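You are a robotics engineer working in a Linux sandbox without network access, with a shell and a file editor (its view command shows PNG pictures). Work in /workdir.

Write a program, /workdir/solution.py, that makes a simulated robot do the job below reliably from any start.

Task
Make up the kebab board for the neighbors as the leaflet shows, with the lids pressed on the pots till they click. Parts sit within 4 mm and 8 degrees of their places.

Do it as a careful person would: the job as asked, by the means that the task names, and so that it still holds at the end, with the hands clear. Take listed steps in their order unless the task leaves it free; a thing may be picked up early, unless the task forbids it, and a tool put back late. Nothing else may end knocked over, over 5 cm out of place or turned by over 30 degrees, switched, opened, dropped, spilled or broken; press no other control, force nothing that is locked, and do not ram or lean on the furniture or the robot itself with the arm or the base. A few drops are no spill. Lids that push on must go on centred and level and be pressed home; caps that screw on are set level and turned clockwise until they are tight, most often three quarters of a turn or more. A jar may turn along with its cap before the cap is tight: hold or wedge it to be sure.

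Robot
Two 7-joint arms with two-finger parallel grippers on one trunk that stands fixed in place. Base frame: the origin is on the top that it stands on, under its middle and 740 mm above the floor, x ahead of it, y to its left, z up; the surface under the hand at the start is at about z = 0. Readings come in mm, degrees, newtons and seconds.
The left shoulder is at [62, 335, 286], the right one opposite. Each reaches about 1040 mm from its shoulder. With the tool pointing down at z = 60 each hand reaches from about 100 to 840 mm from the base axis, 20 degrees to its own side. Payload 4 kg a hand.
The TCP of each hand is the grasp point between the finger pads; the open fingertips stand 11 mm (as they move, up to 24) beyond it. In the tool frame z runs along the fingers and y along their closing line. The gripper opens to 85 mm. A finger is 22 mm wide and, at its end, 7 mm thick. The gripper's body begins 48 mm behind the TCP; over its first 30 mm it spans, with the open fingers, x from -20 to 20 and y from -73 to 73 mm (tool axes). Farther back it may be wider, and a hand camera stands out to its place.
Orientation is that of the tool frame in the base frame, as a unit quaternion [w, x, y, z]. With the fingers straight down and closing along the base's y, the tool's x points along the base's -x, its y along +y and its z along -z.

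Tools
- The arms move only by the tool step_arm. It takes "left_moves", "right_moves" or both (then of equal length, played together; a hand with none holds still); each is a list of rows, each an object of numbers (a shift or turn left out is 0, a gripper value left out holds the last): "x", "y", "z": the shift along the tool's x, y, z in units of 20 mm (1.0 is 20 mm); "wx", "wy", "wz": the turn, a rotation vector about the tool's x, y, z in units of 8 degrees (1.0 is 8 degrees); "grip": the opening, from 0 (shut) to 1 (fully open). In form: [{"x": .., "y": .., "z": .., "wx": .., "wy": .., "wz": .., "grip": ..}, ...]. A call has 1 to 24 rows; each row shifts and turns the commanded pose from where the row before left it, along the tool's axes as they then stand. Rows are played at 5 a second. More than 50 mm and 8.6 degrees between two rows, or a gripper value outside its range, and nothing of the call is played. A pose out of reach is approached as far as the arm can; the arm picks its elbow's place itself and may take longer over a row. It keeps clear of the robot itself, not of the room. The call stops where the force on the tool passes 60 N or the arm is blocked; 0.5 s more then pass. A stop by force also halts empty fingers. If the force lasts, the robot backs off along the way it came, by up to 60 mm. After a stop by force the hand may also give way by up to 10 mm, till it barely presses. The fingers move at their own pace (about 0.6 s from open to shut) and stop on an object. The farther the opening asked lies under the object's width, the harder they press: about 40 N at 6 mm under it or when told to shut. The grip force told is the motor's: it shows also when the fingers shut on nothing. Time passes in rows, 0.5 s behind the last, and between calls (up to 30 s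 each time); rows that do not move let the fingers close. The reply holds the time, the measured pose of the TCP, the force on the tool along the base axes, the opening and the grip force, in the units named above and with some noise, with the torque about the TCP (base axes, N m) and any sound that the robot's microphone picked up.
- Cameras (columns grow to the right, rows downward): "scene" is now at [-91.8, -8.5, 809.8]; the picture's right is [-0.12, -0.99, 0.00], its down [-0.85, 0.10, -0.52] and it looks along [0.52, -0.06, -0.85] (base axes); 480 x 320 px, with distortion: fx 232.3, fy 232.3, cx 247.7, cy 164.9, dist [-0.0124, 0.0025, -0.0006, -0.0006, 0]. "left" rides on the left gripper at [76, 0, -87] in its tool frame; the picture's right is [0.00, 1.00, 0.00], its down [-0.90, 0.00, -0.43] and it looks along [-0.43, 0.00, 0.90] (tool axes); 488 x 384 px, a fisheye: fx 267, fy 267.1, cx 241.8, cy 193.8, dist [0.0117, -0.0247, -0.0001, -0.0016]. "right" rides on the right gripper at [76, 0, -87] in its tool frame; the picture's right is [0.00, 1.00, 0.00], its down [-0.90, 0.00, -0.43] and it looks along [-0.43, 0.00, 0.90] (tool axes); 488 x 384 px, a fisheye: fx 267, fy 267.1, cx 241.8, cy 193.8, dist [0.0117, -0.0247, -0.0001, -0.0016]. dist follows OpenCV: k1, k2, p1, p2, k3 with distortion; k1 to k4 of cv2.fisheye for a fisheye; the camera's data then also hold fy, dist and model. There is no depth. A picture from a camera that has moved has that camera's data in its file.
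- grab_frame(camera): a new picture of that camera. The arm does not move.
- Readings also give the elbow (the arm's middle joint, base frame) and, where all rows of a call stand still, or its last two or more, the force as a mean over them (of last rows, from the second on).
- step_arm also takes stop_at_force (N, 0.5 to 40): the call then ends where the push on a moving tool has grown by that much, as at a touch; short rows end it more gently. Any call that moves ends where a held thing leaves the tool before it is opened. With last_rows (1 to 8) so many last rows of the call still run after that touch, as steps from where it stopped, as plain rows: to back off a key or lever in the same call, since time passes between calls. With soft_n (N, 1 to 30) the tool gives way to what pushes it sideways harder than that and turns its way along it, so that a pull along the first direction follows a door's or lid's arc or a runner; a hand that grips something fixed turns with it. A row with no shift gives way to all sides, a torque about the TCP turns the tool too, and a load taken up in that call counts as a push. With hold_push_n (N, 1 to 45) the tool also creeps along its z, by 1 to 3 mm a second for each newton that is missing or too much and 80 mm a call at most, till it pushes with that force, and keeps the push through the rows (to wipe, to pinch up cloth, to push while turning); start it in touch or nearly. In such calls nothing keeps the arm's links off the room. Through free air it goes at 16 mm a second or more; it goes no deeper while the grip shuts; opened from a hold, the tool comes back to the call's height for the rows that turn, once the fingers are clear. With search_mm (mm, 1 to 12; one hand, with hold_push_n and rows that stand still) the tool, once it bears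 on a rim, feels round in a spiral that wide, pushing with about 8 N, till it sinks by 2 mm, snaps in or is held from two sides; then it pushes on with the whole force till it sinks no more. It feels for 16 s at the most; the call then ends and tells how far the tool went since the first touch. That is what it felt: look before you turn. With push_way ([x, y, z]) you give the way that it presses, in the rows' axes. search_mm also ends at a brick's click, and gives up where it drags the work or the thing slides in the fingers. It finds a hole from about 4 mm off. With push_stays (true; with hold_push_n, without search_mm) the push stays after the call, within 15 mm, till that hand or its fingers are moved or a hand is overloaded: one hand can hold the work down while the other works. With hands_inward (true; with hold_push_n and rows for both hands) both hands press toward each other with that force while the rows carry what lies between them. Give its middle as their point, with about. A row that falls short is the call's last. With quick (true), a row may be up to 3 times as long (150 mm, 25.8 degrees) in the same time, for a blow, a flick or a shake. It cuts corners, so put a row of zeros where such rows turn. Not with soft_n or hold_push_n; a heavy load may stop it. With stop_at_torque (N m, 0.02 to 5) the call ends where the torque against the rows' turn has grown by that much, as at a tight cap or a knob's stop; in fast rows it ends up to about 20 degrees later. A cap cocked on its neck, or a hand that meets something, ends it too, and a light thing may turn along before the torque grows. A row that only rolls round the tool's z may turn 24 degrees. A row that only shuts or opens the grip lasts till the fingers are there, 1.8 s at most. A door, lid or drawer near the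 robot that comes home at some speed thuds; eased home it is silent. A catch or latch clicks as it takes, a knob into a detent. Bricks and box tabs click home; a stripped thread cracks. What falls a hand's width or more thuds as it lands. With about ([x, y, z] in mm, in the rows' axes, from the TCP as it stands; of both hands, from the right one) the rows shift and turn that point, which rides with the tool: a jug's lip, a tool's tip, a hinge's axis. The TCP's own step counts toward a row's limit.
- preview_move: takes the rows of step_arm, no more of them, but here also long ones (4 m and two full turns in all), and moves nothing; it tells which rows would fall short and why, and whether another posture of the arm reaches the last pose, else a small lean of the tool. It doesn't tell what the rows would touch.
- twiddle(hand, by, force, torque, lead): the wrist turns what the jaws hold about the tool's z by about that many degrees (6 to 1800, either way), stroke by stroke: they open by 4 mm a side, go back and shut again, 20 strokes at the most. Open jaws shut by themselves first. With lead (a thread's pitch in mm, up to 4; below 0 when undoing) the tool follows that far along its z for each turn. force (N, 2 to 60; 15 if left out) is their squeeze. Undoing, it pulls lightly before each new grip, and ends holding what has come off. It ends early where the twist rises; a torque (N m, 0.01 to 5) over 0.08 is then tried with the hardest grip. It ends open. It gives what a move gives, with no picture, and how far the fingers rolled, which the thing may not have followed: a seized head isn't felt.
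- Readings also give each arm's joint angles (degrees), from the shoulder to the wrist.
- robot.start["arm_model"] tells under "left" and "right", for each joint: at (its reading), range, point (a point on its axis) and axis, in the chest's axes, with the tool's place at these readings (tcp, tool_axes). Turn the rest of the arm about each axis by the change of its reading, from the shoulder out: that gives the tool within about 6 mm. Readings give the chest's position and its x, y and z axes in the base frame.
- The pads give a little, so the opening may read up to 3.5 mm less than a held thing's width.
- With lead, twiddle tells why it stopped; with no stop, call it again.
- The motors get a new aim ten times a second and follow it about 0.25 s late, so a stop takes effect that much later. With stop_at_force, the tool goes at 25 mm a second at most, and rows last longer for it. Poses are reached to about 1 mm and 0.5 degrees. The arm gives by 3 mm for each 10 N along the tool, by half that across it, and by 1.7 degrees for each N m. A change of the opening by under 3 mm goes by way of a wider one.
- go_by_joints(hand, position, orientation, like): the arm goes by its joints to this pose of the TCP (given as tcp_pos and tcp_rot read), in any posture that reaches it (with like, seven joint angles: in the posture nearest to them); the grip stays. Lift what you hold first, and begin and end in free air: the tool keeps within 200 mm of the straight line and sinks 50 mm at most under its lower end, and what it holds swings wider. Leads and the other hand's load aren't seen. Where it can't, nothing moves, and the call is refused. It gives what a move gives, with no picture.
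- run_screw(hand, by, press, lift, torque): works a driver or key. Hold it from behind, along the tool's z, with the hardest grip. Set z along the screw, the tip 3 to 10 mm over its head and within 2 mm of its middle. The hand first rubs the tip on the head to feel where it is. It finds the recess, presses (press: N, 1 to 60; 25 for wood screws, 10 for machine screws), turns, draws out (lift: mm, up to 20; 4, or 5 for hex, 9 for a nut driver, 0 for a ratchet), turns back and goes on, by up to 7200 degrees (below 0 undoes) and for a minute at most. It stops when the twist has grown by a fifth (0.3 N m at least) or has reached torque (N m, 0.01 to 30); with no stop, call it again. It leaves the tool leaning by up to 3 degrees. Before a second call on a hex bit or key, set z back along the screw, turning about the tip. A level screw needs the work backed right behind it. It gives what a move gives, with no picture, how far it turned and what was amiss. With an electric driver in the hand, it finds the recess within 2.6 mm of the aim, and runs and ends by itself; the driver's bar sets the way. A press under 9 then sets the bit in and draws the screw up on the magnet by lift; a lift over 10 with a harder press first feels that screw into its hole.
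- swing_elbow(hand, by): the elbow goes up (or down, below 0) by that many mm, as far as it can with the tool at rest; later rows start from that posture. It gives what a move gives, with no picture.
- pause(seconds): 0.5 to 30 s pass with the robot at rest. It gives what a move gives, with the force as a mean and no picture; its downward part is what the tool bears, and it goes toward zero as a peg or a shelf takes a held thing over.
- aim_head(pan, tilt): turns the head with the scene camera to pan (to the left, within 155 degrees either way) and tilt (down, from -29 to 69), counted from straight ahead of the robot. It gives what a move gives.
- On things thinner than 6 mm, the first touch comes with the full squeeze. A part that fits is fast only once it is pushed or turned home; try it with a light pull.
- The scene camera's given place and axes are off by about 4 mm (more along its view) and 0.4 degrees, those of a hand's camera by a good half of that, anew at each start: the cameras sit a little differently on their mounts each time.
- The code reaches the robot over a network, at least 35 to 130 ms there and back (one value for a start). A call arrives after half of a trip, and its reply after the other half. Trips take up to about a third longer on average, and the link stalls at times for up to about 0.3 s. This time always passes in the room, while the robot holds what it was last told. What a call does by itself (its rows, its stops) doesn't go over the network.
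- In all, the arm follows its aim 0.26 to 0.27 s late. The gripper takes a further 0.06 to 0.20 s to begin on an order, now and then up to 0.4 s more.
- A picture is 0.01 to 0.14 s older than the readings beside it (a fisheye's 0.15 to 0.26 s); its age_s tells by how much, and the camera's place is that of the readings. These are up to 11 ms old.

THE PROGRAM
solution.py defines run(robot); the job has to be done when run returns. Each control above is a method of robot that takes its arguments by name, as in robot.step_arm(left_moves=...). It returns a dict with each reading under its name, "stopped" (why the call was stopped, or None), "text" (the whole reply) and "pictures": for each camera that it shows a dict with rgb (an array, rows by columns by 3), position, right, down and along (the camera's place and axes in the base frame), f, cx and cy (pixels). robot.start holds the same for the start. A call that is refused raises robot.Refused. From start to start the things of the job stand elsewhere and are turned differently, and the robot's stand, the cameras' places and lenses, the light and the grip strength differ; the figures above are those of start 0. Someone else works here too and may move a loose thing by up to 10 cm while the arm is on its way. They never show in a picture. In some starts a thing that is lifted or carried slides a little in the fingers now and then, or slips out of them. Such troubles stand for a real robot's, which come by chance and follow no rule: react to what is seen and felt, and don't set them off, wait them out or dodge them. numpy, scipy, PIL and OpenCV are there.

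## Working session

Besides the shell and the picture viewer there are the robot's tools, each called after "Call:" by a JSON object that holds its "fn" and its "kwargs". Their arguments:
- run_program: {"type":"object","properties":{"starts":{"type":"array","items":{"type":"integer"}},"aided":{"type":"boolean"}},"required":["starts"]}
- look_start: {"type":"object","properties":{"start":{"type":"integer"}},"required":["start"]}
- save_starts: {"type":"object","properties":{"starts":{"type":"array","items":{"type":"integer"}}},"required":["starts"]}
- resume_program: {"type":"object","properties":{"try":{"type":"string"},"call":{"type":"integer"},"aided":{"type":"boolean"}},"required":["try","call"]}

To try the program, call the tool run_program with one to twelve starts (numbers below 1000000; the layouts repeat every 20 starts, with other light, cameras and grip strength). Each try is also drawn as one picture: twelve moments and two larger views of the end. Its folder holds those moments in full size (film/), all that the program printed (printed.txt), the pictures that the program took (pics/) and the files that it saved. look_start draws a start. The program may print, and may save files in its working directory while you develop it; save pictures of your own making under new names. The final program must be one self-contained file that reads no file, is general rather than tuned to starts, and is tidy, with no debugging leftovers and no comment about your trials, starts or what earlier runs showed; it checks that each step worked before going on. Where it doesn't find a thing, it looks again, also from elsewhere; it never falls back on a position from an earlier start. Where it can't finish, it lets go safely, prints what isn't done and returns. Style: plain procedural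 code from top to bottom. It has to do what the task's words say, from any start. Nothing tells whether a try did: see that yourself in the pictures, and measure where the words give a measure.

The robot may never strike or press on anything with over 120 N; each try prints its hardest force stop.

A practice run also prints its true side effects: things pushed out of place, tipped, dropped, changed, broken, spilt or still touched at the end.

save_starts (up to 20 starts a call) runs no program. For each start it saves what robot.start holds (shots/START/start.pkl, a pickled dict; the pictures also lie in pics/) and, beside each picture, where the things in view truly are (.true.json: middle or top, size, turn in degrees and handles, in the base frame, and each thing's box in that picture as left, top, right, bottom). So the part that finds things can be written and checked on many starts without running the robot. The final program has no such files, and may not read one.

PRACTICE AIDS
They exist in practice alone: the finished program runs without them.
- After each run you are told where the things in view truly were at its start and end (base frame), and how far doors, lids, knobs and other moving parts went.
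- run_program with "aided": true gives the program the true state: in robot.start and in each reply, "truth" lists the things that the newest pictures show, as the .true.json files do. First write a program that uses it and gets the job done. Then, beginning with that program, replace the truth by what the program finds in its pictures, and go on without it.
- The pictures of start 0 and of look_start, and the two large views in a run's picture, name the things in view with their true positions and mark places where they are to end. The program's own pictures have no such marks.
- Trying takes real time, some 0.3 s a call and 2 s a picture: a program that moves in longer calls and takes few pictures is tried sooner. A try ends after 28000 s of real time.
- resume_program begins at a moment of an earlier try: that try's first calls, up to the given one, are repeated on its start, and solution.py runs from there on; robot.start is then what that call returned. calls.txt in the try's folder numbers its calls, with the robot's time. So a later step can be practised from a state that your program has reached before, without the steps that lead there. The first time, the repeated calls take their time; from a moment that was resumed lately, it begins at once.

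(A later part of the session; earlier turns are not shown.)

```bash
cd /workdir; sed -n 1,420p solution.py
```

```text
"""Makes up the kebab board: rests, kebabs, pots, lids and pitas, in the leaflet's order.

The parts are found by their colours and measured by laying their known edges on the pictures. Each one is picked up,
lowered by touch into its seat and checked there. One that falls is looked for, picked up as it lies and, if need be,
turned by passing it to the other hand.

Lengths are in mm and angles in degrees. A pose is a 4 x 4 matrix in the base frame.
"""
import cv2
import numpy as np
from numpy.linalg import inv, norm
from scipy import ndimage
from scipy.spatial import ConvexHull
from scipy.spatial.transform import Rotation


# ---------------------------------------------------------------- geometry

def pose(position=(0, 0, 0), turn=(0, 0, 0)):
    result = np.eye(4)
    result[:3, :3] = cv2.Rodrigues(np.radians(np.array(turn, float)))[0]
    result[:3, 3] = position
    return result


def level(position, yaw=0):
    return pose(position, (0, 0, yaw))


def put(frame, points):
    return np.asarray(points, float) @ frame[:3, :3].T + frame[:3, 3]


def raised(frame, height):
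    return pose((0, 0, height)) @ frame


def behind(tool, length):
    return tool @ pose((0, 0, -length))


def turn_of(frame):
    return Rotation.from_matrix(frame[..., :3, :3]).as_rotvec(degrees=True)


def apart(a, b):
    return norm(a[:3, 3] - b[:3, 3])


def angle(a, b):
    return np.degrees(np.arccos(np.clip(a @ b, -1, 1)))


def unit(vectors):
    return vectors / (norm(vectors, axis=-1, keepdims=True) + 1e-9)


def rectangle(length, width, x=0, y=0):
    return np.array([(-1, -1), (1, -1), (1, 1), (-1, 1)]) * (length / 2, width / 2) + (x, y)


def circle(radius, x=0, y=0, count=36):
    around = np.arange(count) * 2 * np.pi / count
    return radius * np.c_[np.cos(around), np.sin(around)] + (x, y)


def prism(polygon, low, high):
    return np.array([(x, y, z) for z in (low, high) for x, y in polygon])


def ring(radius, z, count=16):
    return prism(circle(radius, count=count), z, z)[:count]


def grid(xs, ys, zs):
    return np.array([(x, y, z) for x in xs for y in ys for z in zs], float)


def tube(a, b, radius):
    frame = pose(a, Rotation.align_vectors([b - a], [(0, 0, 1)])[0].as_rotvec(degrees=True))
    return put(frame, prism(circle(radius, count=8), 0, norm(b - a)))


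def planes_of(corners):
    """The faces of the corners' convex hull, as rows of outward normal and offset."""
    return np.unique(ConvexHull(corners).equations.round(5), axis=0)


def distance(points, planes):
    return (points @ planes[:, :3].T + planes[:, 3]).max(-1)


def hidden(eye, points, solids, margin=1.5):
    """Tells which points lie behind one of the solids as seen from the eye."""
    result = np.zeros(points.shape[:-1], bool)
    for planes in solids:
        rate = (points - eye) @ planes[:, :3].T + 1e-9
        cross = (margin - planes[:, 3] - planes[:, :3] @ eye) / rate
        enter = np.where(rate < 0, cross, 0).max(-1)
        result |= enter < np.where(rate > 0, cross, 1).min(-1)
    return result


# ---------------------------------------------------------------- edges

# An edge sample is a point, a tangent and two normals. It shows to an eye that both normals face.

def stations(polyline, step):
    """Evenly spread points of a plane polyline, each with its tangent and its normal to the right."""
    for a, b in zip(polyline, polyline[1:]):
        count, (x, y) = max(1, round(norm(b - a) / step)), unit(b - a)
        for share in (np.arange(count) + 0.5) / count:
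            yield a + share * (b - a), (x, y), (y, -x)


def border(polygon, z, face, step):
    """Samples of a flat face's edge, with the normals of the side and of the face."""
    return np.array([[(*point, z), (*tangent, 0), (*side, 0), (0, 0, face)]
                     for point, tangent, side in stations([*polygon, polygon[0]], step)])


def contour(samples):
    """The samples of an edge between two faces, to show where only one of the faces is seen."""
    return np.r_[samples, samples[:, (0, 1, 3, 2)]] * np.array((1, 1, 1, -1))[:, None]


def crease(samples):
    """The samples of an edge between two faces, to show where either face is seen."""
    return np.r_[contour(samples), samples]


def lathe(profile, step):
    """The edges of a round thing whose radius and height follow the profile."""
    profile, rows = np.array(profile, float), []
    for (r, z), (dr, dz), (out, up) in stations(profile, step):
        rows += [put(level((0, 0, 0), yaw), [(r, 0, z), (dr, 0, dz), (out, -out / 11.4, up), (out, out / 11.4, up)])
                 for yaw in range(0, 360, 10) if out]
    sides = unit(np.diff(profile, axis=0)) @ [(0, -1), (1, 0)]
    for (r, z), (out_a, up_a), (out_b, up_b) in zip(profile[1:], sides, sides[1:]):
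        rows += [put(level((0, 0, 0), yaw), [(r, 0, z), (0, 1, 0), (out_a, 0, up_a), (out_b, 0, up_b)])
                 for yaw in np.arange(0, 360, 360 / np.ceil(2 * np.pi * r / step))]
    return np.array(rows)


def slab(polygon, thickness, step):
    """The edges of a slab that stands in the x-z plane."""
    rows = [*border(polygon, thickness / 2, 1, step), *border(polygon, -thickness / 2, -1, step)]
    sides = unit(np.roll(polygon, -1, 0) - polygon) @ [(0, -1), (1, 0)]
    for corner, before, after in zip(polygon, np.roll(sides, 1, 0), sides):
        if angle(before, after) > 25:
            for z in np.linspace(-0.3, 0.3, 4) * thickness:
                rows.append([(*corner, z), (0, 0, 1), (*before, 0), (*after, 0)])
    return put(ON_EDGE, rows)


def skin(corners, count=120):
    """Points spread over the corners' convex hull, each with its normal."""
    hull, random = ConvexHull(corners), np.random.default_rng(0)
    faces = corners[hull.simplices]
    areas = np.cumsum(norm(np.cross(faces[:, 1] - faces[:, 0], faces[:, 2] - faces[:, 0]), axis=1))
    chosen = np.searchsorted(areas, (np.arange(count) + 0.5) / count * areas[-1])
    points = (random.dirichlet((1, 1, 1), count)[..., None] * faces[chosen]).sum(1)
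    return np.stack([points, hull.equations[chosen, :3]], 1)


# ---------------------------------------------------------------- the kit

ON_EDGE = pose(turn=(90, 0, 0))
LYING = pose(turn=(0, 90, 0))
NOTCHES = [(x + side * 8.7, 23 if side else 14) for x in (75, 25, -25, -75) for side in (1, 0, -1)]
REST = np.array([(-96, -23), (96, -23), (96, 23), *NOTCHES, (-96, 23)], float)
ARC = np.array([(x, 37.8 - x * x / 140) for x in np.linspace(40.7, -40.7, 13)])
PITA = np.array([(0, -38.5), (40.2, 23), *ARC, (-40.2, 23)])
KEBAB = [(0.3, -100), (1.9, -87.5), (1.9, -56), (7, -55), (14, -49), (15, -42),
         (15, 42), (14, 49), (7, 55), (1.9, 56), (1.9, 100), (0, 100)]
BOARD_HOLES = [rectangle(194.3, 9.6, -92, v) for v in (-75, 75)]
BOARD_HOLES += [circle(24.7, 60, v, 24) for v in (-72, 0, 72)]
BOARD_HOLES += [rectangle(26.7, 11.9, 152.2, v) for v in (-72, 0, 72)]
LEAFLET_SLOPE = pose(turn=(0, -60, 0))

POT_HULL = np.r_[ring(26.5, 21, 12), ring(21.5, -21, 12)]
POT_SIDES = lathe([(0, -21), (21.2, -21), (26.5, 20.8), (0, 20.8)], 4.5)
LID_SIDES = lathe([(0, -5), (29.5, -5), (29.5, 5), (0, 5)], 5)
BOARD_SIDES = np.r_[border(rectangle(400, 220), 28, 1, 12), border(rectangle(400, 220), 0, -1, 12)]

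# What is known of each kind of part:
#   hulls, sides, marks   its convex hulls, the edges of its sides, and further edges that show
#   colours, least        its side and top colours, and the share of its edges that a find must have
#   spins                 the turns about its upright in which it looks the same
#   height, stand         the height of its middle while it waits, and how high a stand then hides it
#   width, opening, tip   its width in the usual grip, the fingers' opening for it, and the fingertips' height on it
#   depth                 how deep it sinks into its seat
#   pinches               other ways to hold it: a point, a closing line and a width
POT = dict(
    hulls=[POT_HULL], sides=POT_SIDES,
    marks=np.r_[border(circle(21.2), -21, -1, 5), border(circle(23.8), 21, 1, 5), border(circle(23.3)[::-1], 19, 1, 5)],
    spins=range(0, 360, 15), height=21, stand=0, least=0.5, width=52.2, opening=70, tip=0.5, depth=9,
    pinches=[((0, 0, 0), across, 49) for across in ring(1, 0, 24)[:12]])
KINDS = {
    'rest': dict(
        hulls=[prism(rectangle(192, 8), -23, 23)], sides=slab(REST, 8, 7), marks=slab(REST, 8, 7), colours=['walnut'],
        spins=(0, 180), height=31, stand=20, least=0.56, width=8, opening=28, tip=-1, depth=12,
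        pinches=[((x, 0, 0), across, width) for x in (-86, -52, 0, 52, 86)
                 for across, width in (((0, 0, 1), 46), ((0, 1, 0), 8))]),
    'kebab': dict(
        hulls=[put(LYING, np.r_[prism(circle(14.5, count=8), -48, 48), prism(circle(9, count=8), -56, 56)]),
               prism(rectangle(200, 4), -2, 2)],
        sides=put(LYING, lathe(KEBAB, 5)), marks=np.zeros((0, 4, 3)), colours=['meat'],
        spins=(0,), height=16, stand=0, least=0.62, width=29, opening=38, tip=-10.5, depth=16, pinches=[]),
    'rice': dict(POT, colours=['blue', 'yellow']),
    'tzatziki': dict(POT, colours=['green', 'white']),
    'harissa': dict(POT, colours=['pale', 'red']),
    'lid': dict(
        hulls=[prism(circle(29.4, count=12), -5, 5)], sides=LID_SIDES,
        marks=np.r_[border(circle(23.9), 5, 1, 5), border(circle(23.9)[::-1], 5, 1, 5),
                    border(circle(27)[::-1], 3, -1, 5), border(circle(27.5), -5, -1, 5)], colours=['pale', 'white'],
        spins=range(0, 360, 15), height=5, stand=0, least=0.66, width=58.7, opening=75, tip=-2.2, depth=7,
        pinches=[((0, 0, 0), across, 58.7) for across in ring(1, 0, 24)[:12]]),
    'pita': dict(
        hulls=[put(ON_EDGE, prism([PITA[0], *ARC[::3]], -4.5, 4.5))],
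        sides=slab(PITA, 8, 5), marks=slab(PITA, 8, 5), colours=['toast'],
        spins=(0, 180), height=47, stand=28, least=0.58, width=9, opening=30, tip=9, depth=18,
        pinches=[((-11.7, 0, 7), (0.837, 0, -0.547), 68), ((11.7, 0, 7), (-0.837, 0, -0.547), 68),
                 ((0, 0, -8), (0, 1, 0), 9)]),
}
for spec in KINDS.values():
    spec.update(contour=contour(spec['sides']), skin=skin(spec['hulls'][0]))
    spec['edges'] = np.r_[spec['contour'], spec['marks']]
KINDS['lid']['skin'] = np.array([(point, (0, 0, side)) for side, radius in ((1, 26.7), (-1, 28))
                                 for point in ring(radius, 5 * side, 24)])

# The two large things have points that show their colour, and points around them that do not.
KINDS['board'] = dict(
    hulls=[prism(rectangle(400, 220), 0, 28)], colour='warm',
    edges=np.concatenate([crease(BOARD_SIDES)] + [crease(border(hole[::-1], 28, 1, 9)) for hole in BOARD_HOLES]),
    inside=grid(range(-185, 186, 74), (-98, -40, 40, 98), [28]),
    around=np.r_[grid(range(-180, 181, 60), (-135, 135), [14]), grid((-225, 225), (-80, 0, 80), [14])])
KINDS['leaflet'] = dict(
    hulls=[np.array([(x, y, z) for y in (-210, 210) for x, z in ((0, 0), (153, 265), (240, 0))])], colour='paper',
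    edges=put(LEAFLET_SLOPE, crease(border(rectangle(306, 420, 153), 0, 1, 12))),
    inside=put(LEAFLET_SLOPE, np.r_[grid([9], range(-200, 201, 50), [0]), grid((30, 60, 90), (-200, 200), [0])]),
    around=np.r_[grid([-10], range(-200, 201, 50), [0]), put(LEAFLET_SLOPE, grid((10, 25), (-224, 224), [0]))])

# The leaflet's steps, each with its place on the board. The skewers' points lie on the rice's side.
STEPS = [('rest', level((-92, v, 39))) for v in (75, -75)]
STEPS += [('kebab', level((u, 0, 56), 90)) for u in (-17, -67, -117, -167)]
STEPS += [(kind, level((60, v, 40))) for kind, v in (('rice', -72), ('tzatziki', 0), ('harissa', 72))]
STEPS += [('lid', level((60, v, 59))) for v in (-72, 0, 72)]
STEPS += [('pita', level((152.2, v, 47))) for v in (72, 0, -72)]


def solids_of(kind, place):
    return [planes_of(put(place, hull)) for hull in KINDS[kind]['hulls']]


# ---------------------------------------------------------------- the robot's shape

HANDS = ('left', 'right')
OTHER = {'left': 'right', 'right': 'left'}
SHOULDER = {'left': np.array([60, 330, 286.0]), 'right': np.array([60, -330, 286.0])}
UPPER_ARM, FOREARM, WRIST, OPEN = 421, 314, 310, 85
MIRROR = {'left': np.array([1, 1, 1]), 'right': np.array([1, -1, 1])}
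SWIVELS = np.arange(-30, 76, 15)
# For each joint: its lowest angle, the range in which it is at ease, and its highest angle.
JOINT_RANGES = np.array([(-170, -120, 120, 170), (-5, 22, 90, 120), (-170, -120, 120, 170), (22, 45, 130, 143),
                         (-170, -120, 120, 170), (0, 28, 98, 114), (-168, -135, 135, 168)], float)
DOWN = pose(turn=(0, 180, 0))
CAMERA_MOUNT = pose((76, 0, -87), (0, -25.5, 0)) @ pose(turn=(0, 0, 90))


def tool_pose(position, yaw, lean=0):
    """A hand that points down and leans away from its camera's side; at yaw 0 that side faces the robot."""
    return level(position, yaw) @ pose(turn=(0, -lean, 0)) @ DOWN


def euler(turns):
    """The z, y and z angles of rotation matrices."""
    return np.degrees(np.stack([np.arctan2(turns[..., 1, 2], turns[..., 0, 2]),
                                np.arccos(np.clip(turns[..., 2, 2], -1, 1)),
                                np.arctan2(turns[..., 2, 1], -turns[..., 2, 0])], -1))


def joints_of(hand, tools, swivels):
    """The joint angles for tool poses, with the elbow swung outward from its highest place by the swivel."""
    turns = tools[..., :3, :3] * MIRROR[hand] * MIRROR[hand][:, None]
    arm = (tools[..., :3, 3] - SHOULDER[hand]) * MIRROR[hand] - WRIST * turns[..., 2]
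    span = np.clip(norm(arm, axis=-1, keepdims=True), 120, UPPER_ARM + FOREARM - 0.1)
    along, side, swivels = unit(arm), unit(np.cross((0, 0, 1), arm)), np.radians(swivels)[..., None]
    outward = np.cross(along, side) * np.cos(swivels) + side * np.sin(swivels)
    reach = (span ** 2 + UPPER_ARM ** 2 - FOREARM ** 2) / (2 * span)
    elbow = along * reach + outward * np.sqrt(UPPER_ARM ** 2 - reach ** 2)
    hinge = np.cross(outward, along)
    upper, fore = (np.stack([np.cross(hinge, z), hinge, z], -1) for z in (unit(elbow), unit(along * span - elbow)))
    return np.concatenate([euler(upper) * (-1, 1, 1), euler(upper.swapaxes(-1, -2) @ fore)[..., 1:2],
                           euler(fore.swapaxes(-1, -2) @ turns * (-1, -1, 1))], -1)


def tools_of(hand, joints):
    """The tool poses at these joint angles."""
    turns, spots = np.eye(3), 0
    angles = joints.reshape(-1, 7) * (-1, 1, 1, 1, 1, 1, 1)
    for axes, first, length in (('ZY', 0, UPPER_ARM), ('ZY', 2, FOREARM), ('ZYZ', 4, WRIST)):
        turns = turns @ Rotation.from_euler(axes, angles[:, first:first + len(axes)], degrees=True).as_matrix()
        spots = spots + length * turns[:, :, 2]
    tools = np.tile(np.eye(4), (len(angles), 1, 1))
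    tools[:, :3, :3] = turns * (-1, -1, 1) * MIRROR[hand] * MIRROR[hand][:, None]
    tools[:, :3, 3] = spots * MIRROR[hand] + SHOULDER[hand]
    return tools.reshape(*joints.shape[:-1], 4, 4)


def fingertip(gap):
    return np.interp(gap, (0, 30, 45, 60, 72, 85), (23.9, 23.6, 21.9, 19, 15.6, 10.9))


def gripper_solids(tool, gap):
    tip, y = fingertip(gap), gap / 2
    finger = [(y, tip), (y + 7.5, tip), (y + 15, tip - 20), (y + 15, tip - 42), (y, tip - 42)]
    links = [(y + 1, tip - 41), (y + 13, tip - 40), (y + 30, tip - 47), (66, tip - 84), (66, -100), (7, -100), (7, -76)]
    blocks = [[(a * half, b * y, z) for a in (-1, 1) for y, z in shape]
              for b in (-1, 1) for half, shape in ((11, finger), (19, links))]
    blocks.append(prism(rectangle(76, 60), -100, -68))
    return [planes_of(put(tool, block)) for block in blocks]


def hand_solids(tool, gap):
    """The gripper with its camera and the wrist."""
    blocks = prism(rectangle(60, 110, 75), -125, -74), prism(circle(50, count=8), -WRIST, -100)
    return gripper_solids(tool, gap) + [planes_of(put(tool, block)) for block in blocks]


def hand_balls(gap):
    """The hand, its camera and the wrist as balls (x, y, z, radius) in the tool frame."""
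    tip, y = fingertip(gap), gap / 2
    balls = []
    for side in (-1, 1):
        balls += [(x, side * (y + 4), tip - 4, 4) for x in (-7, 0, 7)]
        balls += [(x, side * (y + out), tip - back, out) for x in (-5, 5) for out, back in ((6, 13), (8, 24), (8, 36))]
        balls += [(x, side * out, tip - back, 14) for x in (-6, 6)
                  for out, back in ((y + 14, 54), (y / 2 + 35, 72), (52, 94))]
        balls += [(80, side * out, -97, 23) for out in (10, 32)]
    balls += [(0, 0, z, 42) for z in (-108, -140)] + [(45, 0, -130, 25)]
    balls += [(0, 0, z, 48) for z in range(-170, -WRIST - 1, -35)]
    return np.array(balls, float)


# ---------------------------------------------------------------- measuring in pictures

PIXEL_STEP = 0.5
WEAK_EDGE = 0.03
NUDGES = [pose(twist[:3], twist[3:]) for twist in 0.1 * np.eye(6)]


def project(pic, points):
    """Pixels of points given in the camera's frame."""
    x, y, z = np.moveaxis(points, -1, 0)
    k = pic['dist']
    if pic['model'] == 'fisheye':
        radius = np.hypot(x, y) + 1e-9
        off = np.minimum(np.arctan2(radius, z), 1.5)
        scale = off * np.polyval([*k[3::-1], 1], off ** 2) / radius
        u, v = x * scale, y * scale
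    else:
        x, y = x / np.maximum(z, 1), y / np.maximum(z, 1)
        r2 = np.minimum(x * x + y * y, 4)
        scale = np.polyval([k[4], k[1], k[0], 1], r2)
        u = x * scale + 2 * k[2] * x * y + k[3] * (r2 + 2 * x * x)
        v = y * scale + 2 * k[3] * x * y + k[2] * (r2 + 2 * y * y)
    return np.stack([pic['cx'] + pic['f'] * u, pic['cy'] + pic['fy'] * v], -1)


def in_frame(pic, pixels):
    height, width = pic['rgb'].shape[:2]
    inside = (np.abs(pixels - (width / 2, height / 2)) < (width / 2 - 4, height / 2 - 4)).all(-1)
    return inside & (norm(pixels - (pic['cx'], pic['cy']), axis=-1) < 272)


def sample(image, pixels):
    return cv2.remap(image, pixels.astype(np.float32), None, cv2.INTER_LINEAR, borderMode=cv2.BORDER_REPLICATE)


def edge_strength(pic, pixels, normals, offsets):
    """How sharply the colour changes across each edge sample, at each offset in pixels."""
    line = pixels[:, None] + offsets[:, None] * normals[:, None]
    tangents = normals[:, None, ::-1] * (1, -1)
    colours = sum(sample(pic['smooth'], line + along * tangents) for along in (-1.5, 0, 1.5)) / 3
    slope = ndimage.gaussian_filter1d(colours, 0.6 / PIXEL_STEP, 1, order=1, mode='nearest') / PIXEL_STEP
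    base = ndimage.gaussian_filter1d(colours, 6 / PIXEL_STEP, 1, mode='nearest') + 20
    change = slope / base
    light = change.mean(-1, keepdims=True)
    return np.sqrt(light[..., 0] ** 2 + 3 * ((change - light) ** 2).sum(-1))


def edge_samples(kind, place, pic, pivot, mount, floor, blockers):
    """The visible edge samples: pixels, normals, and how twists of the thing and the camera shift them."""
    eye = pic['eye'] @ mount
    edges = KINDS[kind]['edges']
    shown = ((((inv(place) @ eye)[:3, 3] - edges[:, :1]) * edges[:, 2:]).sum(-1) > 0).all(1)
    points, tangents = edges[shown & (put(place, edges[:, 0])[:, 2] > floor), :2].swapaxes(0, 1)
    to_camera = inv(eye)
    pixels = project(pic, put(to_camera @ place, points))
    seen = in_frame(pic, pixels) & ~hidden(eye[:3, 3], put(place, points), pic['blockers'] + blockers)
    points, pixels = points[seen], pixels[seen]
    ahead = project(pic, put(to_camera @ place, points + 0.2 * tangents[seen])) - pixels
    normals = unit(ahead[:, ::-1] * (1, -1))
    moved = [to_camera @ pivot @ nudge @ inv(pivot) @ place for nudge in NUDGES]
    moved += [inv(nudge) @ to_camera @ place for nudge in NUDGES]
    shifts = project(pic, np.array([put(frame, points) for frame in moved])) - pixels
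    return pixels, normals, (shifts * normals).sum(-1).T * 10, seen.sum() / max(len(seen), 1)


def best_twist(strength, offsets, shifts):
    """Searches, coarse to fine, for the twist (in standard deviations) that lays most samples on edges."""
    random = np.random.default_rng(0)
    count, size = shifts.shape
    twists = np.r_[np.zeros((1, size)), random.normal(size=(1500, size))]
    for blur in (4, 2.5, 1.5, 1, 0.5):
        soft = ndimage.gaussian_filter1d(strength / (strength + 2 * WEAK_EDGE), blur / PIXEL_STEP / 2, 1)
        columns = np.clip((twists @ shifts.T - offsets[0]) / PIXEL_STEP + 0.5, 0, len(offsets) - 1).astype(int)
        score = soft[np.arange(count), columns].mean(1) - 0.004 * (twists ** 2).sum(1)
        best = twists[np.argsort(-score)[:20]]
```

Call:
{"fn": "run_program", "kwargs": {"starts": [60,61,62,63,64,65,66,67,68,69,70,71]}}

```text
start 60: the program ran to its end; ended at 903 s after 519 calls; force stops 0; side effects: none; picture: runs/022_start60/film.png
truly, at the start (base frame, mm): serving board middle [334.0, -17.0, 14.0], turned -89.0 degrees; skewer rest middle [509.0, 342.0, 31.0], turned -88.0 degrees; skewer rest middle [549.0, 343.0, 31.0], turned -88.0 degrees; lamb kebab middle [334.0, 445.0, 17.0], turned -18.0 degrees; lamb kebab middle [319.0, 395.0, 17.0], turned -17.0 degrees; lamb kebab middle [304.0, 344.0, 17.0], turned -15.0 degrees; lamb kebab middle [290.0, 293.0, 17.0], turned -14.0 degrees; rice pot middle [309.0, -379.0, 21.0], turned -59.0 degrees; toasted pita middle [443.0, -337.0, 47.0], turned -94.0 degrees; tzatziki pot middle [320.0, -265.0, 21.0], turned 80.0 degrees; toasted pita middle [436.0, -437.0, 47.0], turned -94.0 degrees; harissa pot middle [230.0, -535.0, 21.0], turned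 30.0 degrees; toasted pita middle [429.0, -537.0, 47.0], turned -94.0 degrees; pot lid middle [604.0, -454.0, 5.0], turned 135.0 degrees; pot lid middle [629.0, -356.0, 5.0], turned -111.0 degrees; pot lid middle [166.0, -290.0, 5.0], turned 64.0 degrees
truly, at the end (base frame, mm): serving board middle [334.0, -17.0, 14.0], turned -89.0 degrees; skewer rest middle [258.0, 74.0, 39.0], turned -90.0 degrees; skewer rest middle [408.0, 76.0, 39.0], turned -89.0 degrees; lamb kebab middle [334.0, 0.0, 56.0], turned 1.0 degrees; lamb kebab middle [334.0, 50.0, 56.0], turned 1.0 degrees; lamb kebab middle [332.0, 100.0, 56.0], turned 1.0 degrees; lamb kebab middle [333.0, 150.0, 56.0], turned 1.0 degrees; rice pot middle [263.0, -78.0, 40.0], turned -123.0 degrees; toasted pita middle [335.0, -169.0, 47.0], turned 91.0 degrees; tzatziki pot middle [334.0, -77.0, 40.0], turned 46.0 degrees; toasted pita middle [407.0, -169.0, 47.0], turned -90.0 degrees; harissa pot middle [406.0, -76.0, 40.0], turned 33.0 degrees; toasted pita middle [264.0, -170.0, 47.0], turned -89.0 degrees; pot lid middle [263.0, -78.0, 59.0], turned -80.0 degrees; pot lid middle [334.0, -77.0, 59.0], turned -25.0 degrees; pot lid middle [406.0, -76.0, 59.0], turned 55.0 degrees
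The kebab board is made up.

start 61: the program ran to its end; ended at 926 s after 543 calls; force stops 1, the hardest at 60 N; side effects: none; picture: runs/022_start61/film.png
truly, at the start (base frame, mm): serving board middle [293.0, -230.0, 14.0], turned -91.0 degrees; skewer rest middle [492.0, 179.0, 31.0], turned -82.0 degrees; skewer rest middle [532.0, 184.0, 31.0], turned -82.0 degrees; lamb kebab middle [326.0, 207.0, 17.0], turned -4.0 degrees; lamb kebab middle [276.0, 288.0, 13.0], turned 14.0 degrees; lamb kebab middle [295.0, 86.0, 17.0], turned 7.0 degrees; lamb kebab middle [644.0, 157.0, 13.0], turned -104.0 degrees; rice pot middle [275.0, -623.0, 21.0], turned -90.0 degrees; toasted pita middle [451.0, -476.0, 47.0], turned -90.0 degrees; tzatziki pot middle [102.0, -650.0, 21.0], turned -59.0 degrees; toasted pita middle [450.0, -576.0, 47.0], turned -90.0 degrees; harissa pot middle [374.0, -574.0, 21.0], turned 93.0 degrees; toasted pita middle [450.0, -676.0, 47.0], turned -90.0 degrees; pot lid middle [602.0, -653.0, 5.0], turned 101.0 degrees; pot lid middle [309.0, -737.0, 5.0], turned 41.0 degrees; pot lid middle [644.0, -526.0, 5.0], turned 46.0 degrees
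truly, at the end (base frame, mm): serving board middle [293.0, -230.0, 14.0], turned -91.0 degrees; skewer rest middle [371.0, -139.0, 39.0], turned -91.0 degrees; skewer rest middle [220.0, -136.0, 39.0], turned 89.0 degrees; lamb kebab middle [295.0, -213.0, 56.0], turned -1.0 degrees; lamb kebab middle [296.0, -113.0, 56.0], turned -1.0 degrees; lamb kebab middle [296.0, -163.0, 56.0], turned -1.0 degrees; lamb kebab middle [298.0, -63.0, 56.0], turned -1.0 degrees; rice pot middle [219.0, -288.0, 40.0], turned 22.0 degrees; toasted pita middle [218.0, -381.0, 47.0], turned -91.0 degrees; tzatziki pot middle [293.0, -291.0, 40.0], turned -33.0 degrees; toasted pita middle [289.0, -382.0, 47.0], turned -91.0 degrees; harissa pot middle [364.0, -290.0, 40.0], turned 151.0 degrees; toasted pita middle [361.0, -384.0, 47.0], turned -91.0 degrees; pot lid middle [293.0, -291.0, 59.0], turned -143.0 degrees; pot lid middle [219.0, -288.0, 59.0], turned 7.0 degrees; pot lid middle [364.0, -290.0, 59.0], turned 150.0 degrees
The kebab board is made up.

start 62: the program ran to its end; ended at 940 s after 537 calls; force stops 0; side effects: none; picture: runs/022_start62/film.png
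truly, at the start (base frame, mm): serving board middle [307.0, 180.0, 14.0], turned -90.0 degrees; skewer rest middle [441.0, 550.0, 31.0], turned -98.0 degrees; skewer rest middle [480.0, 545.0, 31.0], turned -98.0 degrees; lamb kebab middle [235.0, 599.0, 17.0], turned 0.0 degrees; lamb kebab middle [621.0, 512.0, 13.0], turned -88.0 degrees; lamb kebab middle [199.0, 519.0, 17.0], turned -172.0 degrees; lamb kebab middle [240.0, 440.0, 17.0], turned 4.0 degrees; rice pot middle [124.0, -25.0, 21.0], turned 43.0 degrees; toasted pita middle [486.0, -109.0, 47.0], turned -92.0 degrees; tzatziki pot middle [189.0, -132.0, 21.0], turned -98.0 degrees; toasted pita middle [482.0, -209.0, 47.0], turned -92.0 degrees; harissa pot middle [366.0, -262.0, 21.0], turned 133.0 degrees; toasted pita middle [479.0, -309.0, 47.0], turned -92.0 degrees; pot lid middle [650.0, -107.0, 5.0], turned -6.0 degrees; pot lid middle [207.0, -237.0, 5.0], turned 143.0 degrees; pot lid middle [345.0, -121.0, 5.0], turned -75.0 degrees
truly, at the end (base frame, mm): serving board middle [307.0, 180.0, 14.0], turned -90.0 degrees; skewer rest middle [383.0, 272.0, 39.0], turned -90.0 degrees; skewer rest middle [233.0, 272.0, 39.0], turned -90.0 degrees; lamb kebab middle [307.0, 197.0, 56.0], turned 0.0 degrees; lamb kebab middle [308.0, 297.0, 56.0], turned 0.0 degrees; lamb kebab middle [309.0, 347.0, 56.0], turned 0.0 degrees; lamb kebab middle [307.0, 247.0, 56.0], turned 0.0 degrees; rice pot middle [234.0, 119.0, 40.0], turned 29.0 degrees; toasted pita middle [379.0, 27.0, 47.0], turned -90.0 degrees; tzatziki pot middle [307.0, 118.0, 40.0], turned -56.0 degrees; toasted pita middle [306.0, 27.0, 47.0], turned -90.0 degrees; harissa pot middle [379.0, 118.0, 40.0], turned 167.0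 degrees; toasted pita middle [235.0, 29.0, 47.0], turned 90.0 degrees; pot lid middle [379.0, 118.0, 59.0], turned 35.0 degrees; pot lid middle [234.0, 119.0, 59.0], turned 96.0 degrees; pot lid middle [307.0, 118.0, 59.0], turned -83.0 degrees
The kebab board is made up.

start 63: the program ran to its end; ended at 860 s after 510 calls; force stops 0; side effects: none; picture: runs/022_start63/film.png
truly, at the start (base frame, mm): serving board middle [293.0, 47.0, 14.0], turned -90.0 degrees; skewer rest middle [529.0, 377.0, 31.0], turned -53.0 degrees; skewer rest middle [561.0, 401.0, 31.0], turned -53.0 degrees; lamb kebab middle [277.0, 485.0, 17.0], turned -8.0 degrees; lamb kebab middle [271.0, 432.0, 17.0], turned -7.0 degrees; lamb kebab middle [265.0, 380.0, 17.0], turned -5.0 degrees; lamb kebab middle [260.0, 327.0, 17.0], turned -4.0 degrees; rice pot middle [306.0, -342.0, 21.0], turned -178.0 degrees; toasted pita middle [393.0, -227.0, 47.0], turned -87.0 degrees; tzatziki pot middle [207.0, -308.0, 21.0], turned -117.0 degrees; toasted pita middle [399.0, -327.0, 47.0], turned -87.0 degrees; harissa pot middle [99.0, -436.0, 21.0], turned 164.0 degrees; toasted pita middle [405.0, -427.0, 47.0], turned -87.0 degrees; pot lid middle [580.0, -287.0, 5.0], turned -90.0 degrees; pot lid middle [223.0, -409.0, 5.0], turned -116.0 degrees; pot lid middle [307.0, -208.0, 5.0], turned 166.0 degrees
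truly, at the end (base frame, mm): serving board middle [293.0, 48.0, 14.0], turned -90.0 degrees; skewer rest middle [368.0, 139.0, 39.0], turned -90.0 degrees; skewer rest middle [219.0, 140.0, 39.0], turned 89.0 degrees; lamb kebab middle [293.0, 64.0, 56.0], turned -1.0 degrees; lamb kebab middle [293.0, 114.0, 56.0], turned -1.0 degrees; lamb kebab middle [294.0, 164.0, 56.0], turned -1.0 degrees; lamb kebab middle [295.0, 214.0, 56.0], turned -1.0 degrees; rice pot middle [222.0, -11.0, 40.0], turned 104.0 degrees; toasted pita middle [219.0, -104.0, 47.0], turned -90.0 degrees; tzatziki pot middle [293.0, -12.0, 40.0], turned -67.0 degrees; toasted pita middle [291.0, -105.0, 47.0], turned -90.0 degrees; harissa pot middle [364.0, -12.0, 40.0], turned 174.0 degrees; toasted pita middle [365.0, -105.0, 47.0], turned 90.0 degrees; pot lid middle [222.0, -11.0, 59.0], turned 14.0 degrees; pot lid middle [364.0, -12.0, 59.0], turned -76.0 degrees; pot lid middle [293.0, -12.0, 59.0], turned 149.0 degrees
The kebab board is made up.

start 64: the program ran to its end; ended at 936 s after 523 calls; force stops 0; side effects: none; picture: runs/022_start64/film.png
truly, at the start (base frame, mm): serving board middle [313.0, -212.0, 14.0], turned -88.0 degrees; skewer rest middle [511.0, 119.0, 31.0], turned -92.0 degrees; skewer rest middle [551.0, 117.0, 31.0], turned -92.0 degrees; lamb kebab middle [303.0, 211.0, 17.0], turned -4.0 degrees; lamb kebab middle [301.0, 158.0, 17.0], turned -3.0 degrees; lamb kebab middle [365.0, 275.0, 13.0], turned 179.0 degrees; lamb kebab middle [297.0, 52.0, 17.0], turned 0.0 degrees; rice pot middle [147.0, -663.0, 21.0], turned 74.0 degrees; toasted pita middle [433.0, -534.0, 47.0], turned -86.0 degrees; tzatziki pot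 middle [334.0, -607.0, 21.0], turned -59.0 degrees; toasted pita middle [440.0, -634.0, 47.0], turned -86.0 degrees; harissa pot middle [194.0, -498.0, 21.0], turned 177.0 degrees; toasted pita middle [446.0, -733.0, 47.0], turned -86.0 degrees; pot lid middle [533.0, -620.0, 5.0], turned -131.0 degrees; pot lid middle [226.0, -668.0, 5.0], turned 1.0 degrees; pot lid middle [296.0, -467.0, 5.0], turned -93.0 degrees
truly, at the end (base frame, mm): serving board middle [313.0, -212.0, 14.0], turned -88.0 degrees; skewer rest middle [385.0, -117.0, 39.0], turned -88.0 degrees; skewer rest middle [234.0, -122.0, 39.0], turned 92.0 degrees; lamb kebab middle [309.0, -95.0, 56.0], turned 2.0 degrees; lamb kebab middle [311.0, -145.0, 56.0], turned 2.0 degrees; lamb kebab middle [308.0, -45.0, 56.0], turned 2.0 degrees; lamb kebab middle [313.0, -195.0, 56.0], turned 2.0 degrees; rice pot middle [243.0, -274.0, 40.0], turned 72.0 degrees; toasted pita middle [389.0, -362.0, 47.0], turned -88.0 degrees; tzatziki pot middle [315.0, -272.0, 40.0], turned -32.0 degrees; toasted pita middle [318.0, -364.0, 47.0], turned -88.0 degrees; harissa pot middle [387.0, -269.0, 40.0], turned -161.0 degrees; toasted pita middle [246.0, -366.0, 47.0], turned 92.0 degrees; pot lid middle [387.0, -269.0, 59.0], turned -44.0 degrees; pot lid middle [315.0, -272.0, 59.0], turned 32.0 degrees; pot lid middle [243.0, -274.0, 59.0], turned -22.0 degrees
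The kebab board is made up.

start 65: the program ran to its end; ended at 955 s after 549 calls; force stops 0; side effects: none; picture: runs/022_start65/film.png
truly, at the start (base frame, mm): serving board middle [290.0, 30.0, 14.0], turned -87.0 degrees; skewer rest middle [466.0, 372.0, 31.0], turned -92.0 degrees; skewer rest middle [506.0, 371.0, 31.0], turned -92.0 degrees; lamb kebab middle [285.0, 462.0, 17.0], turned -2.0 degrees; lamb kebab middle [371.0, 537.0, 13.0], turned 10.0 degrees; lamb kebab middle [285.0, 356.0, 17.0], turned 1.0 degrees; lamb kebab middle [285.0, 303.0, 17.0], turned 2.0 degrees; rice pot middle [156.0, -436.0, 21.0], turned 35.0 degrees; toasted pita middle [420.0, -240.0, 47.0], turned -90.0 degrees; tzatziki pot middle [325.0, -341.0, 21.0], turned -106.0 degrees; toasted pita middle [420.0, -340.0, 47.0], turned -90.0 degrees; harissa pot middle [305.0, -246.0, 21.0], turned -135.0 degrees; toasted pita middle [420.0, -440.0, 47.0], turned -90.0 degrees; pot lid middle [159.0, -271.0, 5.0], turned -110.0 degrees; pot lid middle [528.0, -362.0, 5.0], turned -38.0 degrees; pot lid middle [523.0, -261.0, 5.0], turned 17.0 degrees
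truly, at the end (base frame, mm): serving board middle [290.0, 30.0, 14.0], turned -87.0 degrees; skewer rest middle [360.0, 126.0, 39.0], turned -87.0 degrees; skewer rest middle [209.0, 117.0, 39.0], turned -87.0 degrees; lamb kebab middle [286.0, 96.0, 56.0], turned 3.0 degrees; lamb kebab middle [289.0, 47.0, 56.0], turned 3.0 degrees; lamb kebab middle [280.0, 196.0, 56.0], turned 3.0 degrees; lamb kebab middle [284.0, 146.0, 56.0], turned 3.0 degrees; rice pot middle [222.0, -35.0, 40.0], turned -15.0 degrees; toasted pita middle [371.0, -118.0, 47.0], turned -87.0 degrees; tzatziki pot middle [294.0, -31.0, 40.0], turned -164.0 degrees; toasted pita middle [299.0, -122.0, 47.0], turned 93.0 degrees; harissa pot middle [365.0, -25.0, 40.0], turned -173.0 degrees; toasted pita middle [228.0, -127.0, 47.0], turned -86.0 degrees; pot lid middle [222.0, -35.0, 59.0], turned -146.0 degrees; pot lid middle [294.0, -31.0, 59.0], turned 28.0 degrees; pot lid middle [365.0, -25.0, 59.0], turned 94.0 degrees
The kebab board is made up.

start 66: the program ran to its end; ended at 940 s after 520 calls; force stops 0; side effects: none; picture: runs/022_start66/film.png
truly, at the start (base frame, mm): serving board middle [336.0, -18.0, 14.0], turned 94.0 degrees; skewer rest middle [493.0, 353.0, 31.0], turned -89.0 degrees; skewer rest middle [533.0, 353.0, 31.0], turned -89.0 degrees; lamb kebab middle [305.0, 485.0, 13.0], turned -179.0 degrees; lamb kebab middle [335.0, 359.0, 17.0], turned -1.0 degrees; lamb kebab middle [335.0, 306.0, 17.0], turned 1.0 degrees; lamb kebab middle [300.0, 254.0, 17.0], turned -179.0 degrees; rice pot middle [402.0, -297.0, 21.0], turned 83.0 degrees; toasted pita middle [479.0, -299.0, 47.0], turned -88.0 degrees; tzatziki pot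 middle [374.0, -405.0, 21.0], turned -154.0 degrees; toasted pita middle [483.0, -399.0, 47.0], turned -88.0 degrees; harissa pot middle [101.0, -227.0, 21.0], turned 135.0 degrees; toasted pita middle [487.0, -499.0, 47.0], turned -88.0 degrees; pot lid middle [238.0, -434.0, 5.0], turned 89.0 degrees; pot lid middle [589.0, -308.0, 5.0], turned -123.0 degrees; pot lid middle [348.0, -521.0, 5.0], turned 14.0 degrees
truly, at the end (base frame, mm): serving board middle [336.0, -18.0, 14.0], turned 94.0 degrees; skewer rest middle [416.0, -105.0, 39.0], turned -86.0 degrees; skewer rest middle [268.0, -114.0, 39.0], turned -86.0 degrees; lamb kebab middle [346.0, -184.0, 56.0], turned -176.0 degrees; lamb kebab middle [340.0, -85.0, 56.0], turned -176.0 degrees; lamb kebab middle [337.0, -35.0, 56.0], turned -176.0 degrees; lamb kebab middle [344.0, -134.0, 56.0], turned -176.0 degrees; rice pot middle [403.0, 47.0, 40.0], turned 130.0 degrees; toasted pita middle [400.0, 138.0, 47.0], turned -86.0 degrees; tzatziki pot middle [332.0, 43.0, 40.0], turned -162.0 degrees; toasted pita middle [326.0, 133.0, 47.0], turned -86.0 degrees; harissa pot middle [262.0, 37.0, 40.0], turned -176.0 degrees; toasted pita middle [255.0, 130.0, 47.0], turned 94.0 degrees; pot lid middle [262.0, 37.0, 59.0], turned 104.0 degrees; pot lid middle [332.0, 43.0, 59.0], turned -15.0 degrees; pot lid middle [403.0, 47.0, 59.0], turned 58.0 degrees
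The kebab board is made up.

start 67: the program ran to its end; ended at 885 s after 512 calls; force stops 0; side effects: none; picture: runs/022_start67/film.png
truly, at the start (base frame, mm): serving board middle [292.0, -122.0, 14.0], turned -85.0 degrees; skewer rest middle [534.0, 259.0, 31.0], turned -95.0 degrees; skewer rest middle [573.0, 255.0, 31.0], turned -95.0 degrees; lamb kebab middle [302.0, 386.0, 13.0], turned 5.0 degrees; lamb kebab middle [360.0, 273.0, 17.0], turned -10.0 degrees; lamb kebab middle [338.0, 198.0, 17.0], turned 1.0 degrees; lamb kebab middle [338.0, 145.0, 17.0], turned 2.0 degrees; rice pot middle [78.0, -493.0, 21.0], turned 164.0 degrees; toasted pita middle [494.0, -405.0, 47.0], turned -95.0 degrees; tzatziki pot middle [375.0, -396.0, 21.0], turned 49.0 degrees; toasted pita middle [486.0, -504.0, 47.0], turned -95.0 degrees; harissa pot middle [214.0, -406.0, 21.0], turned -74.0 degrees; toasted pita middle [478.0, -604.0, 47.0], turned -95.0 degrees; pot lid middle [314.0, -571.0, 5.0], turned 87.0 degrees; pot lid middle [189.0, -630.0, 5.0], turned -166.0 degrees; pot lid middle [683.0, -492.0, 5.0], turned -71.0 degrees
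truly, at the end (base frame, mm): serving board middle [292.0, -122.0, 14.0], turned -85.0 degrees; skewer rest middle [209.0, -37.0, 39.0], turned -85.0 degrees; skewer rest middle [359.0, -23.0, 39.0], turned -85.0 degrees; lamb kebab middle [278.0, 45.0, 56.0], turned 5.0 degrees; lamb kebab middle [282.0, -5.0, 56.0], turned 5.0 degrees; lamb kebab middle [286.0, -55.0, 56.0], turned 5.0 degrees; lamb kebab middle [291.0, -105.0, 56.0], turned 5.0 degrees; rice pot middle [226.0, -187.0, 40.0], turned -114.0 degrees; toasted pita middle [234.0, -279.0, 47.0], turned 95.0 degrees; tzatziki pot middle [296.0, -181.0, 40.0], turned 67.0 degrees; toasted pita middle [305.0, -274.0, 47.0], turned -84.0 degrees; harissa pot middle [371.0, -176.0, 40.0], turned -64.0 degrees; toasted pita middle [378.0, -268.0, 47.0], turned -85.0 degrees; pot lid middle [296.0, -181.0, 59.0], turned -114.0 degrees; pot lid middle [226.0, -187.0, 59.0], turned -119.0 degrees; pot lid middle [371.0, -176.0, 59.0], turned -87.0 degrees
The kebab board is made up.

start 68: the program ran to its end; ended at 919 s after 519 calls; force stops 0; side effects: none; picture: runs/022_start68/film.png
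truly, at the start (base frame, mm): serving board middle [316.0, 97.0, 14.0], turned -90.0 degrees; skewer rest middle [531.0, 426.0, 31.0], turned -87.0 degrees; skewer rest middle [570.0, 428.0, 31.0], turned -87.0 degrees; lamb kebab middle [284.0, 556.0, 17.0], turned -5.0 degrees; lamb kebab middle [281.0, 504.0, 17.0], turned -4.0 degrees; lamb kebab middle [279.0, 451.0, 17.0], turned -2.0 degrees; lamb kebab middle [276.0, 398.0, 17.0], turned -1.0 degrees; rice pot middle [202.0, -184.0, 21.0], turned 45.0 degrees; toasted pita middle [458.0, -211.0, 47.0], turned -86.0 degrees; tzatziki pot middle [369.0, -379.0, 21.0], turned -63.0 degrees; toasted pita middle [464.0, -310.0, 47.0], turned -86.0 degrees; harissa pot middle [292.0, -183.0, 21.0], turned 42.0 degrees; toasted pita middle [471.0, -410.0, 47.0], turned -86.0 degrees; pot lid middle [187.0, -362.0, 5.0], turned 134.0 degrees; pot lid middle [349.0, -276.0, 5.0], turned 11.0 degrees; pot lid middle [598.0, -279.0, 5.0], turned -9.0 degrees
truly, at the end (base frame, mm): serving board middle [316.0, 97.0, 14.0], turned -90.0 degrees; skewer rest middle [392.0, 189.0, 39.0], turned -90.0 degrees; skewer rest middle [242.0, 190.0, 39.0], turned 90.0 degrees; lamb kebab middle [316.0, 115.0, 56.0], turned 0.0 degrees; lamb kebab middle [316.0, 165.0, 56.0], turned 0.0 degrees; lamb kebab middle [317.0, 215.0, 56.0], turned 0.0 degrees; lamb kebab middle [318.0, 265.0, 56.0], turned 0.0 degrees; rice pot middle [244.0, 39.0, 40.0], turned 4.0 degrees; toasted pita middle [388.0, -55.0, 47.0], turned -90.0 degrees; tzatziki pot middle [315.0, 38.0, 40.0], turned 61.0 degrees; toasted pita middle [317.0, -55.0, 47.0], turned -90.0 degrees; harissa pot middle [388.0, 38.0, 40.0], turned 36.0 degrees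; toasted pita middle [244.0, -55.0, 47.0], turned -90.0 degrees; pot lid middle [388.0, 38.0, 59.0], turned 101.0 degrees; pot lid middle [244.0, 39.0, 59.0], turned 123.0 degrees; pot lid middle [315.0, 38.0, 59.0], turned 28.0 degrees
The kebab board is made up.

start 69: the program ran to its end; ended at 920 s after 519 calls; force stops 0; side effects: none; picture: runs/022_start69/film.png
truly, at the start (base frame, mm): serving board middle [345.0, -10.0, 14.0], turned -87.0 degrees; skewer rest middle [569.0, 343.0, 31.0], turned -97.0 degrees; skewer rest middle [609.0, 338.0, 31.0], turned -97.0 degrees; lamb kebab middle [335.0, 412.0, 17.0], turned -2.0 degrees; lamb kebab middle [335.0, 359.0, 17.0], turned -1.0 degrees; lamb kebab middle [273.0, 291.0, 17.0], turned 178.0 degrees; lamb kebab middle [387.0, 486.0, 13.0], turned 168.0 degrees; rice pot middle [302.0, -489.0, 21.0], turned -88.0 degrees; toasted pita middle [496.0, -324.0, 47.0], turned -88.0 degrees; tzatziki pot middle [388.0, -410.0, 21.0], turned 47.0 degrees; toasted pita middle [500.0, -424.0, 47.0], turned -88.0 degrees; harissa pot middle [358.0, -306.0, 21.0], turned 127.0 degrees; toasted pita middle [504.0, -524.0, 47.0], turned -88.0 degrees; pot lid middle [140.0, -234.0, 5.0], turned 108.0 degrees; pot lid middle [225.0, -404.0, 5.0], turned 169.0 degrees; pot lid middle [627.0, -400.0, 5.0], turned 131.0 degrees
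truly, at the end (base frame, mm): serving board middle [345.0, -10.0, 14.0], turned -87.0 degrees; skewer rest middle [416.0, 85.0, 39.0], turned -87.0 degrees; skewer rest middle [267.0, 78.0, 39.0], turned -87.0 degrees; lamb kebab middle [340.0, 106.0, 56.0], turned 3.0 degrees; lamb kebab middle [344.0, 57.0, 56.0], turned 3.0 degrees; lamb kebab middle [337.0, 156.0, 56.0], turned 3.0 degrees; lamb kebab middle [344.0, 7.0, 56.0], turned 3.0 degrees; rice pot middle [276.0, -72.0, 40.0], turned -78.0 degrees; toasted pita middle [280.0, -166.0, 47.0], turned -87.0 degrees; tzatziki pot middle [349.0, -72.0, 40.0], turned 89.0 degrees; toasted pita middle [352.0, -162.0, 47.0], turned 93.0 degrees; harissa pot middle [421.0, -68.0, 40.0], turned 116.0 degrees; toasted pita middle [425.0, -159.0, 47.0], turned -87.0 degrees; pot lid middle [349.0, -72.0, 59.0], turned 115.0 degrees; pot lid middle [421.0, -68.0, 59.0], turned -141.0 degrees; pot lid middle [276.0, -72.0, 59.0], turned -116.0 degrees
The kebab board is made up.

start 70: the program ran to its end; ended at 942 s after 534 calls; force stops 0; side effects: none; picture: runs/022_start70/film.png
truly, at the start (base frame, mm): serving board middle [330.0, 84.0, 14.0], turned -89.0 degrees; skewer rest middle [517.0, 443.0, 31.0], turned -98.0 degrees; skewer rest middle [556.0, 437.0, 31.0], turned -98.0 degrees; lamb kebab middle [280.0, 534.0, 17.0], turned -6.0 degrees; lamb kebab middle [323.0, 467.0, 17.0], turned -11.0 degrees; lamb kebab middle [313.0, 415.0, 17.0], turned -10.0 degrees; lamb kebab middle [303.0, 363.0, 17.0], turned -8.0 degrees; rice pot middle [565.0, -285.0, 21.0], turned -79.0 degrees; toasted pita middle [452.0, -200.0, 47.0], turned -86.0 degrees; tzatziki pot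 middle [203.0, -358.0, 21.0], turned -176.0 degrees; toasted pita middle [459.0, -300.0, 47.0], turned -86.0 degrees; harissa pot middle [133.0, -217.0, 21.0], turned -144.0 degrees; toasted pita middle [467.0, -400.0, 47.0], turned -86.0 degrees; pot lid middle [309.0, -409.0, 5.0], turned -55.0 degrees; pot lid middle [244.0, -220.0, 5.0], turned 7.0 degrees; pot lid middle [343.0, -217.0, 5.0], turned 5.0 degrees
truly, at the end (base frame, mm): serving board middle [330.0, 84.0, 14.0], turned -89.0 degrees; skewer rest middle [404.0, 177.0, 39.0], turned -89.0 degrees; skewer rest middle [254.0, 175.0, 39.0], turned -89.0 degrees; lamb kebab middle [329.0, 151.0, 56.0], turned 1.0 degrees; lamb kebab middle [330.0, 101.0, 56.0], turned 1.0 degrees; lamb kebab middle [330.0, 201.0, 56.0], turned 1.0 degrees; lamb kebab middle [329.0, 251.0, 56.0], turned 1.0 degrees; rice pot middle [259.0, 23.0, 40.0], turned -16.0 degrees; toasted pita middle [405.0, -67.0, 47.0], turned -89.0 degrees; tzatziki pot middle [332.0, 24.0, 40.0], turned 147.0 degrees; toasted pita middle [334.0, -69.0, 47.0], turned -89.0 degrees; harissa pot middle [403.0, 24.0, 40.0], turned -141.0 degrees; toasted pita middle [261.0, -69.0, 47.0], turned 91.0 degrees; pot lid middle [403.0, 24.0, 59.0], turned -18.0 degrees; pot lid middle [332.0, 24.0, 59.0], turned -27.0 degrees; pot lid middle [259.0, 23.0, 59.0], turned -70.0 degrees
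The kebab board is made up.

start 71: the program ran to its end; ended at 1001 s after 531 calls; force stops 0; side effects: none; picture: runs/022_start71/film.png
truly, at the start (base frame, mm): serving board middle [283.0, -207.0, 14.0], turned 99.0 degrees; skewer rest middle [505.0, 180.0, 31.0], turned -90.0 degrees; skewer rest middle [545.0, 180.0, 31.0], turned -90.0 degrees; lamb kebab middle [429.0, 334.0, 13.0], turned 2.0 degrees; lamb kebab middle [286.0, 206.0, 17.0], turned -180.0 degrees; lamb kebab middle [317.0, 124.0, 17.0], turned 2.0 degrees; lamb kebab middle [318.0, 71.0, 17.0], turned 3.0 degrees; rice pot middle [377.0, -574.0, 21.0], turned -45.0 degrees; toasted pita middle [470.0, -440.0, 47.0], turned -90.0 degrees; tzatziki pot middle [169.0, -545.0, 21.0], turned -131.0 degrees; toasted pita middle [470.0, -540.0, 47.0], turned -90.0 degrees; harissa pot middle [260.0, -521.0, 21.0], turned 63.0 degrees; toasted pita middle [470.0, -640.0, 47.0], turned -90.0 degrees; pot lid middle [592.0, -499.0, 5.0], turned -178.0 degrees; pot lid middle [559.0, -639.0, 5.0], turned 174.0 degrees; pot lid middle [353.0, -679.0, 5.0], turned -20.0 degrees
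truly, at the end (base frame, mm): serving board middle [283.0, -207.0, 14.0], turned 99.0 degrees; skewer rest middle [224.0, -310.0, 39.0], turned -81.0 degrees; skewer rest middle [372.0, -286.0, 39.0], turned -81.0 degrees; lamb kebab middle [310.0, -372.0, 56.0], turned -171.0 degrees; lamb kebab middle [302.0, -323.0, 56.0], turned -171.0 degrees; lamb kebab middle [294.0, -274.0, 56.0], turned -171.0 degrees; lamb kebab middle [286.0, -224.0, 56.0], turned -171.0 degrees; rice pot middle [344.0, -136.0, 40.0], turned 66.0 degrees; toasted pita middle [330.0, -46.0, 47.0], turned -81.0 degrees; tzatziki pot middle [273.0, -147.0, 40.0], turned -97.0 degrees; toasted pita middle [188.0, -68.0, 47.0], turned 99.0 degrees; harissa pot middle [203.0, -159.0, 40.0], turned 172.0 degrees; toasted pita middle [258.0, -57.0, 47.0], turned 99.0 degrees; pot lid middle [203.0, -159.0, 59.0], turned -29.0 degrees; pot lid middle [344.0, -136.0, 59.0], turned -70.0 degrees; pot lid middle [273.0, -147.0, 59.0], turned 51.0 degrees
The kebab board is made up.
```

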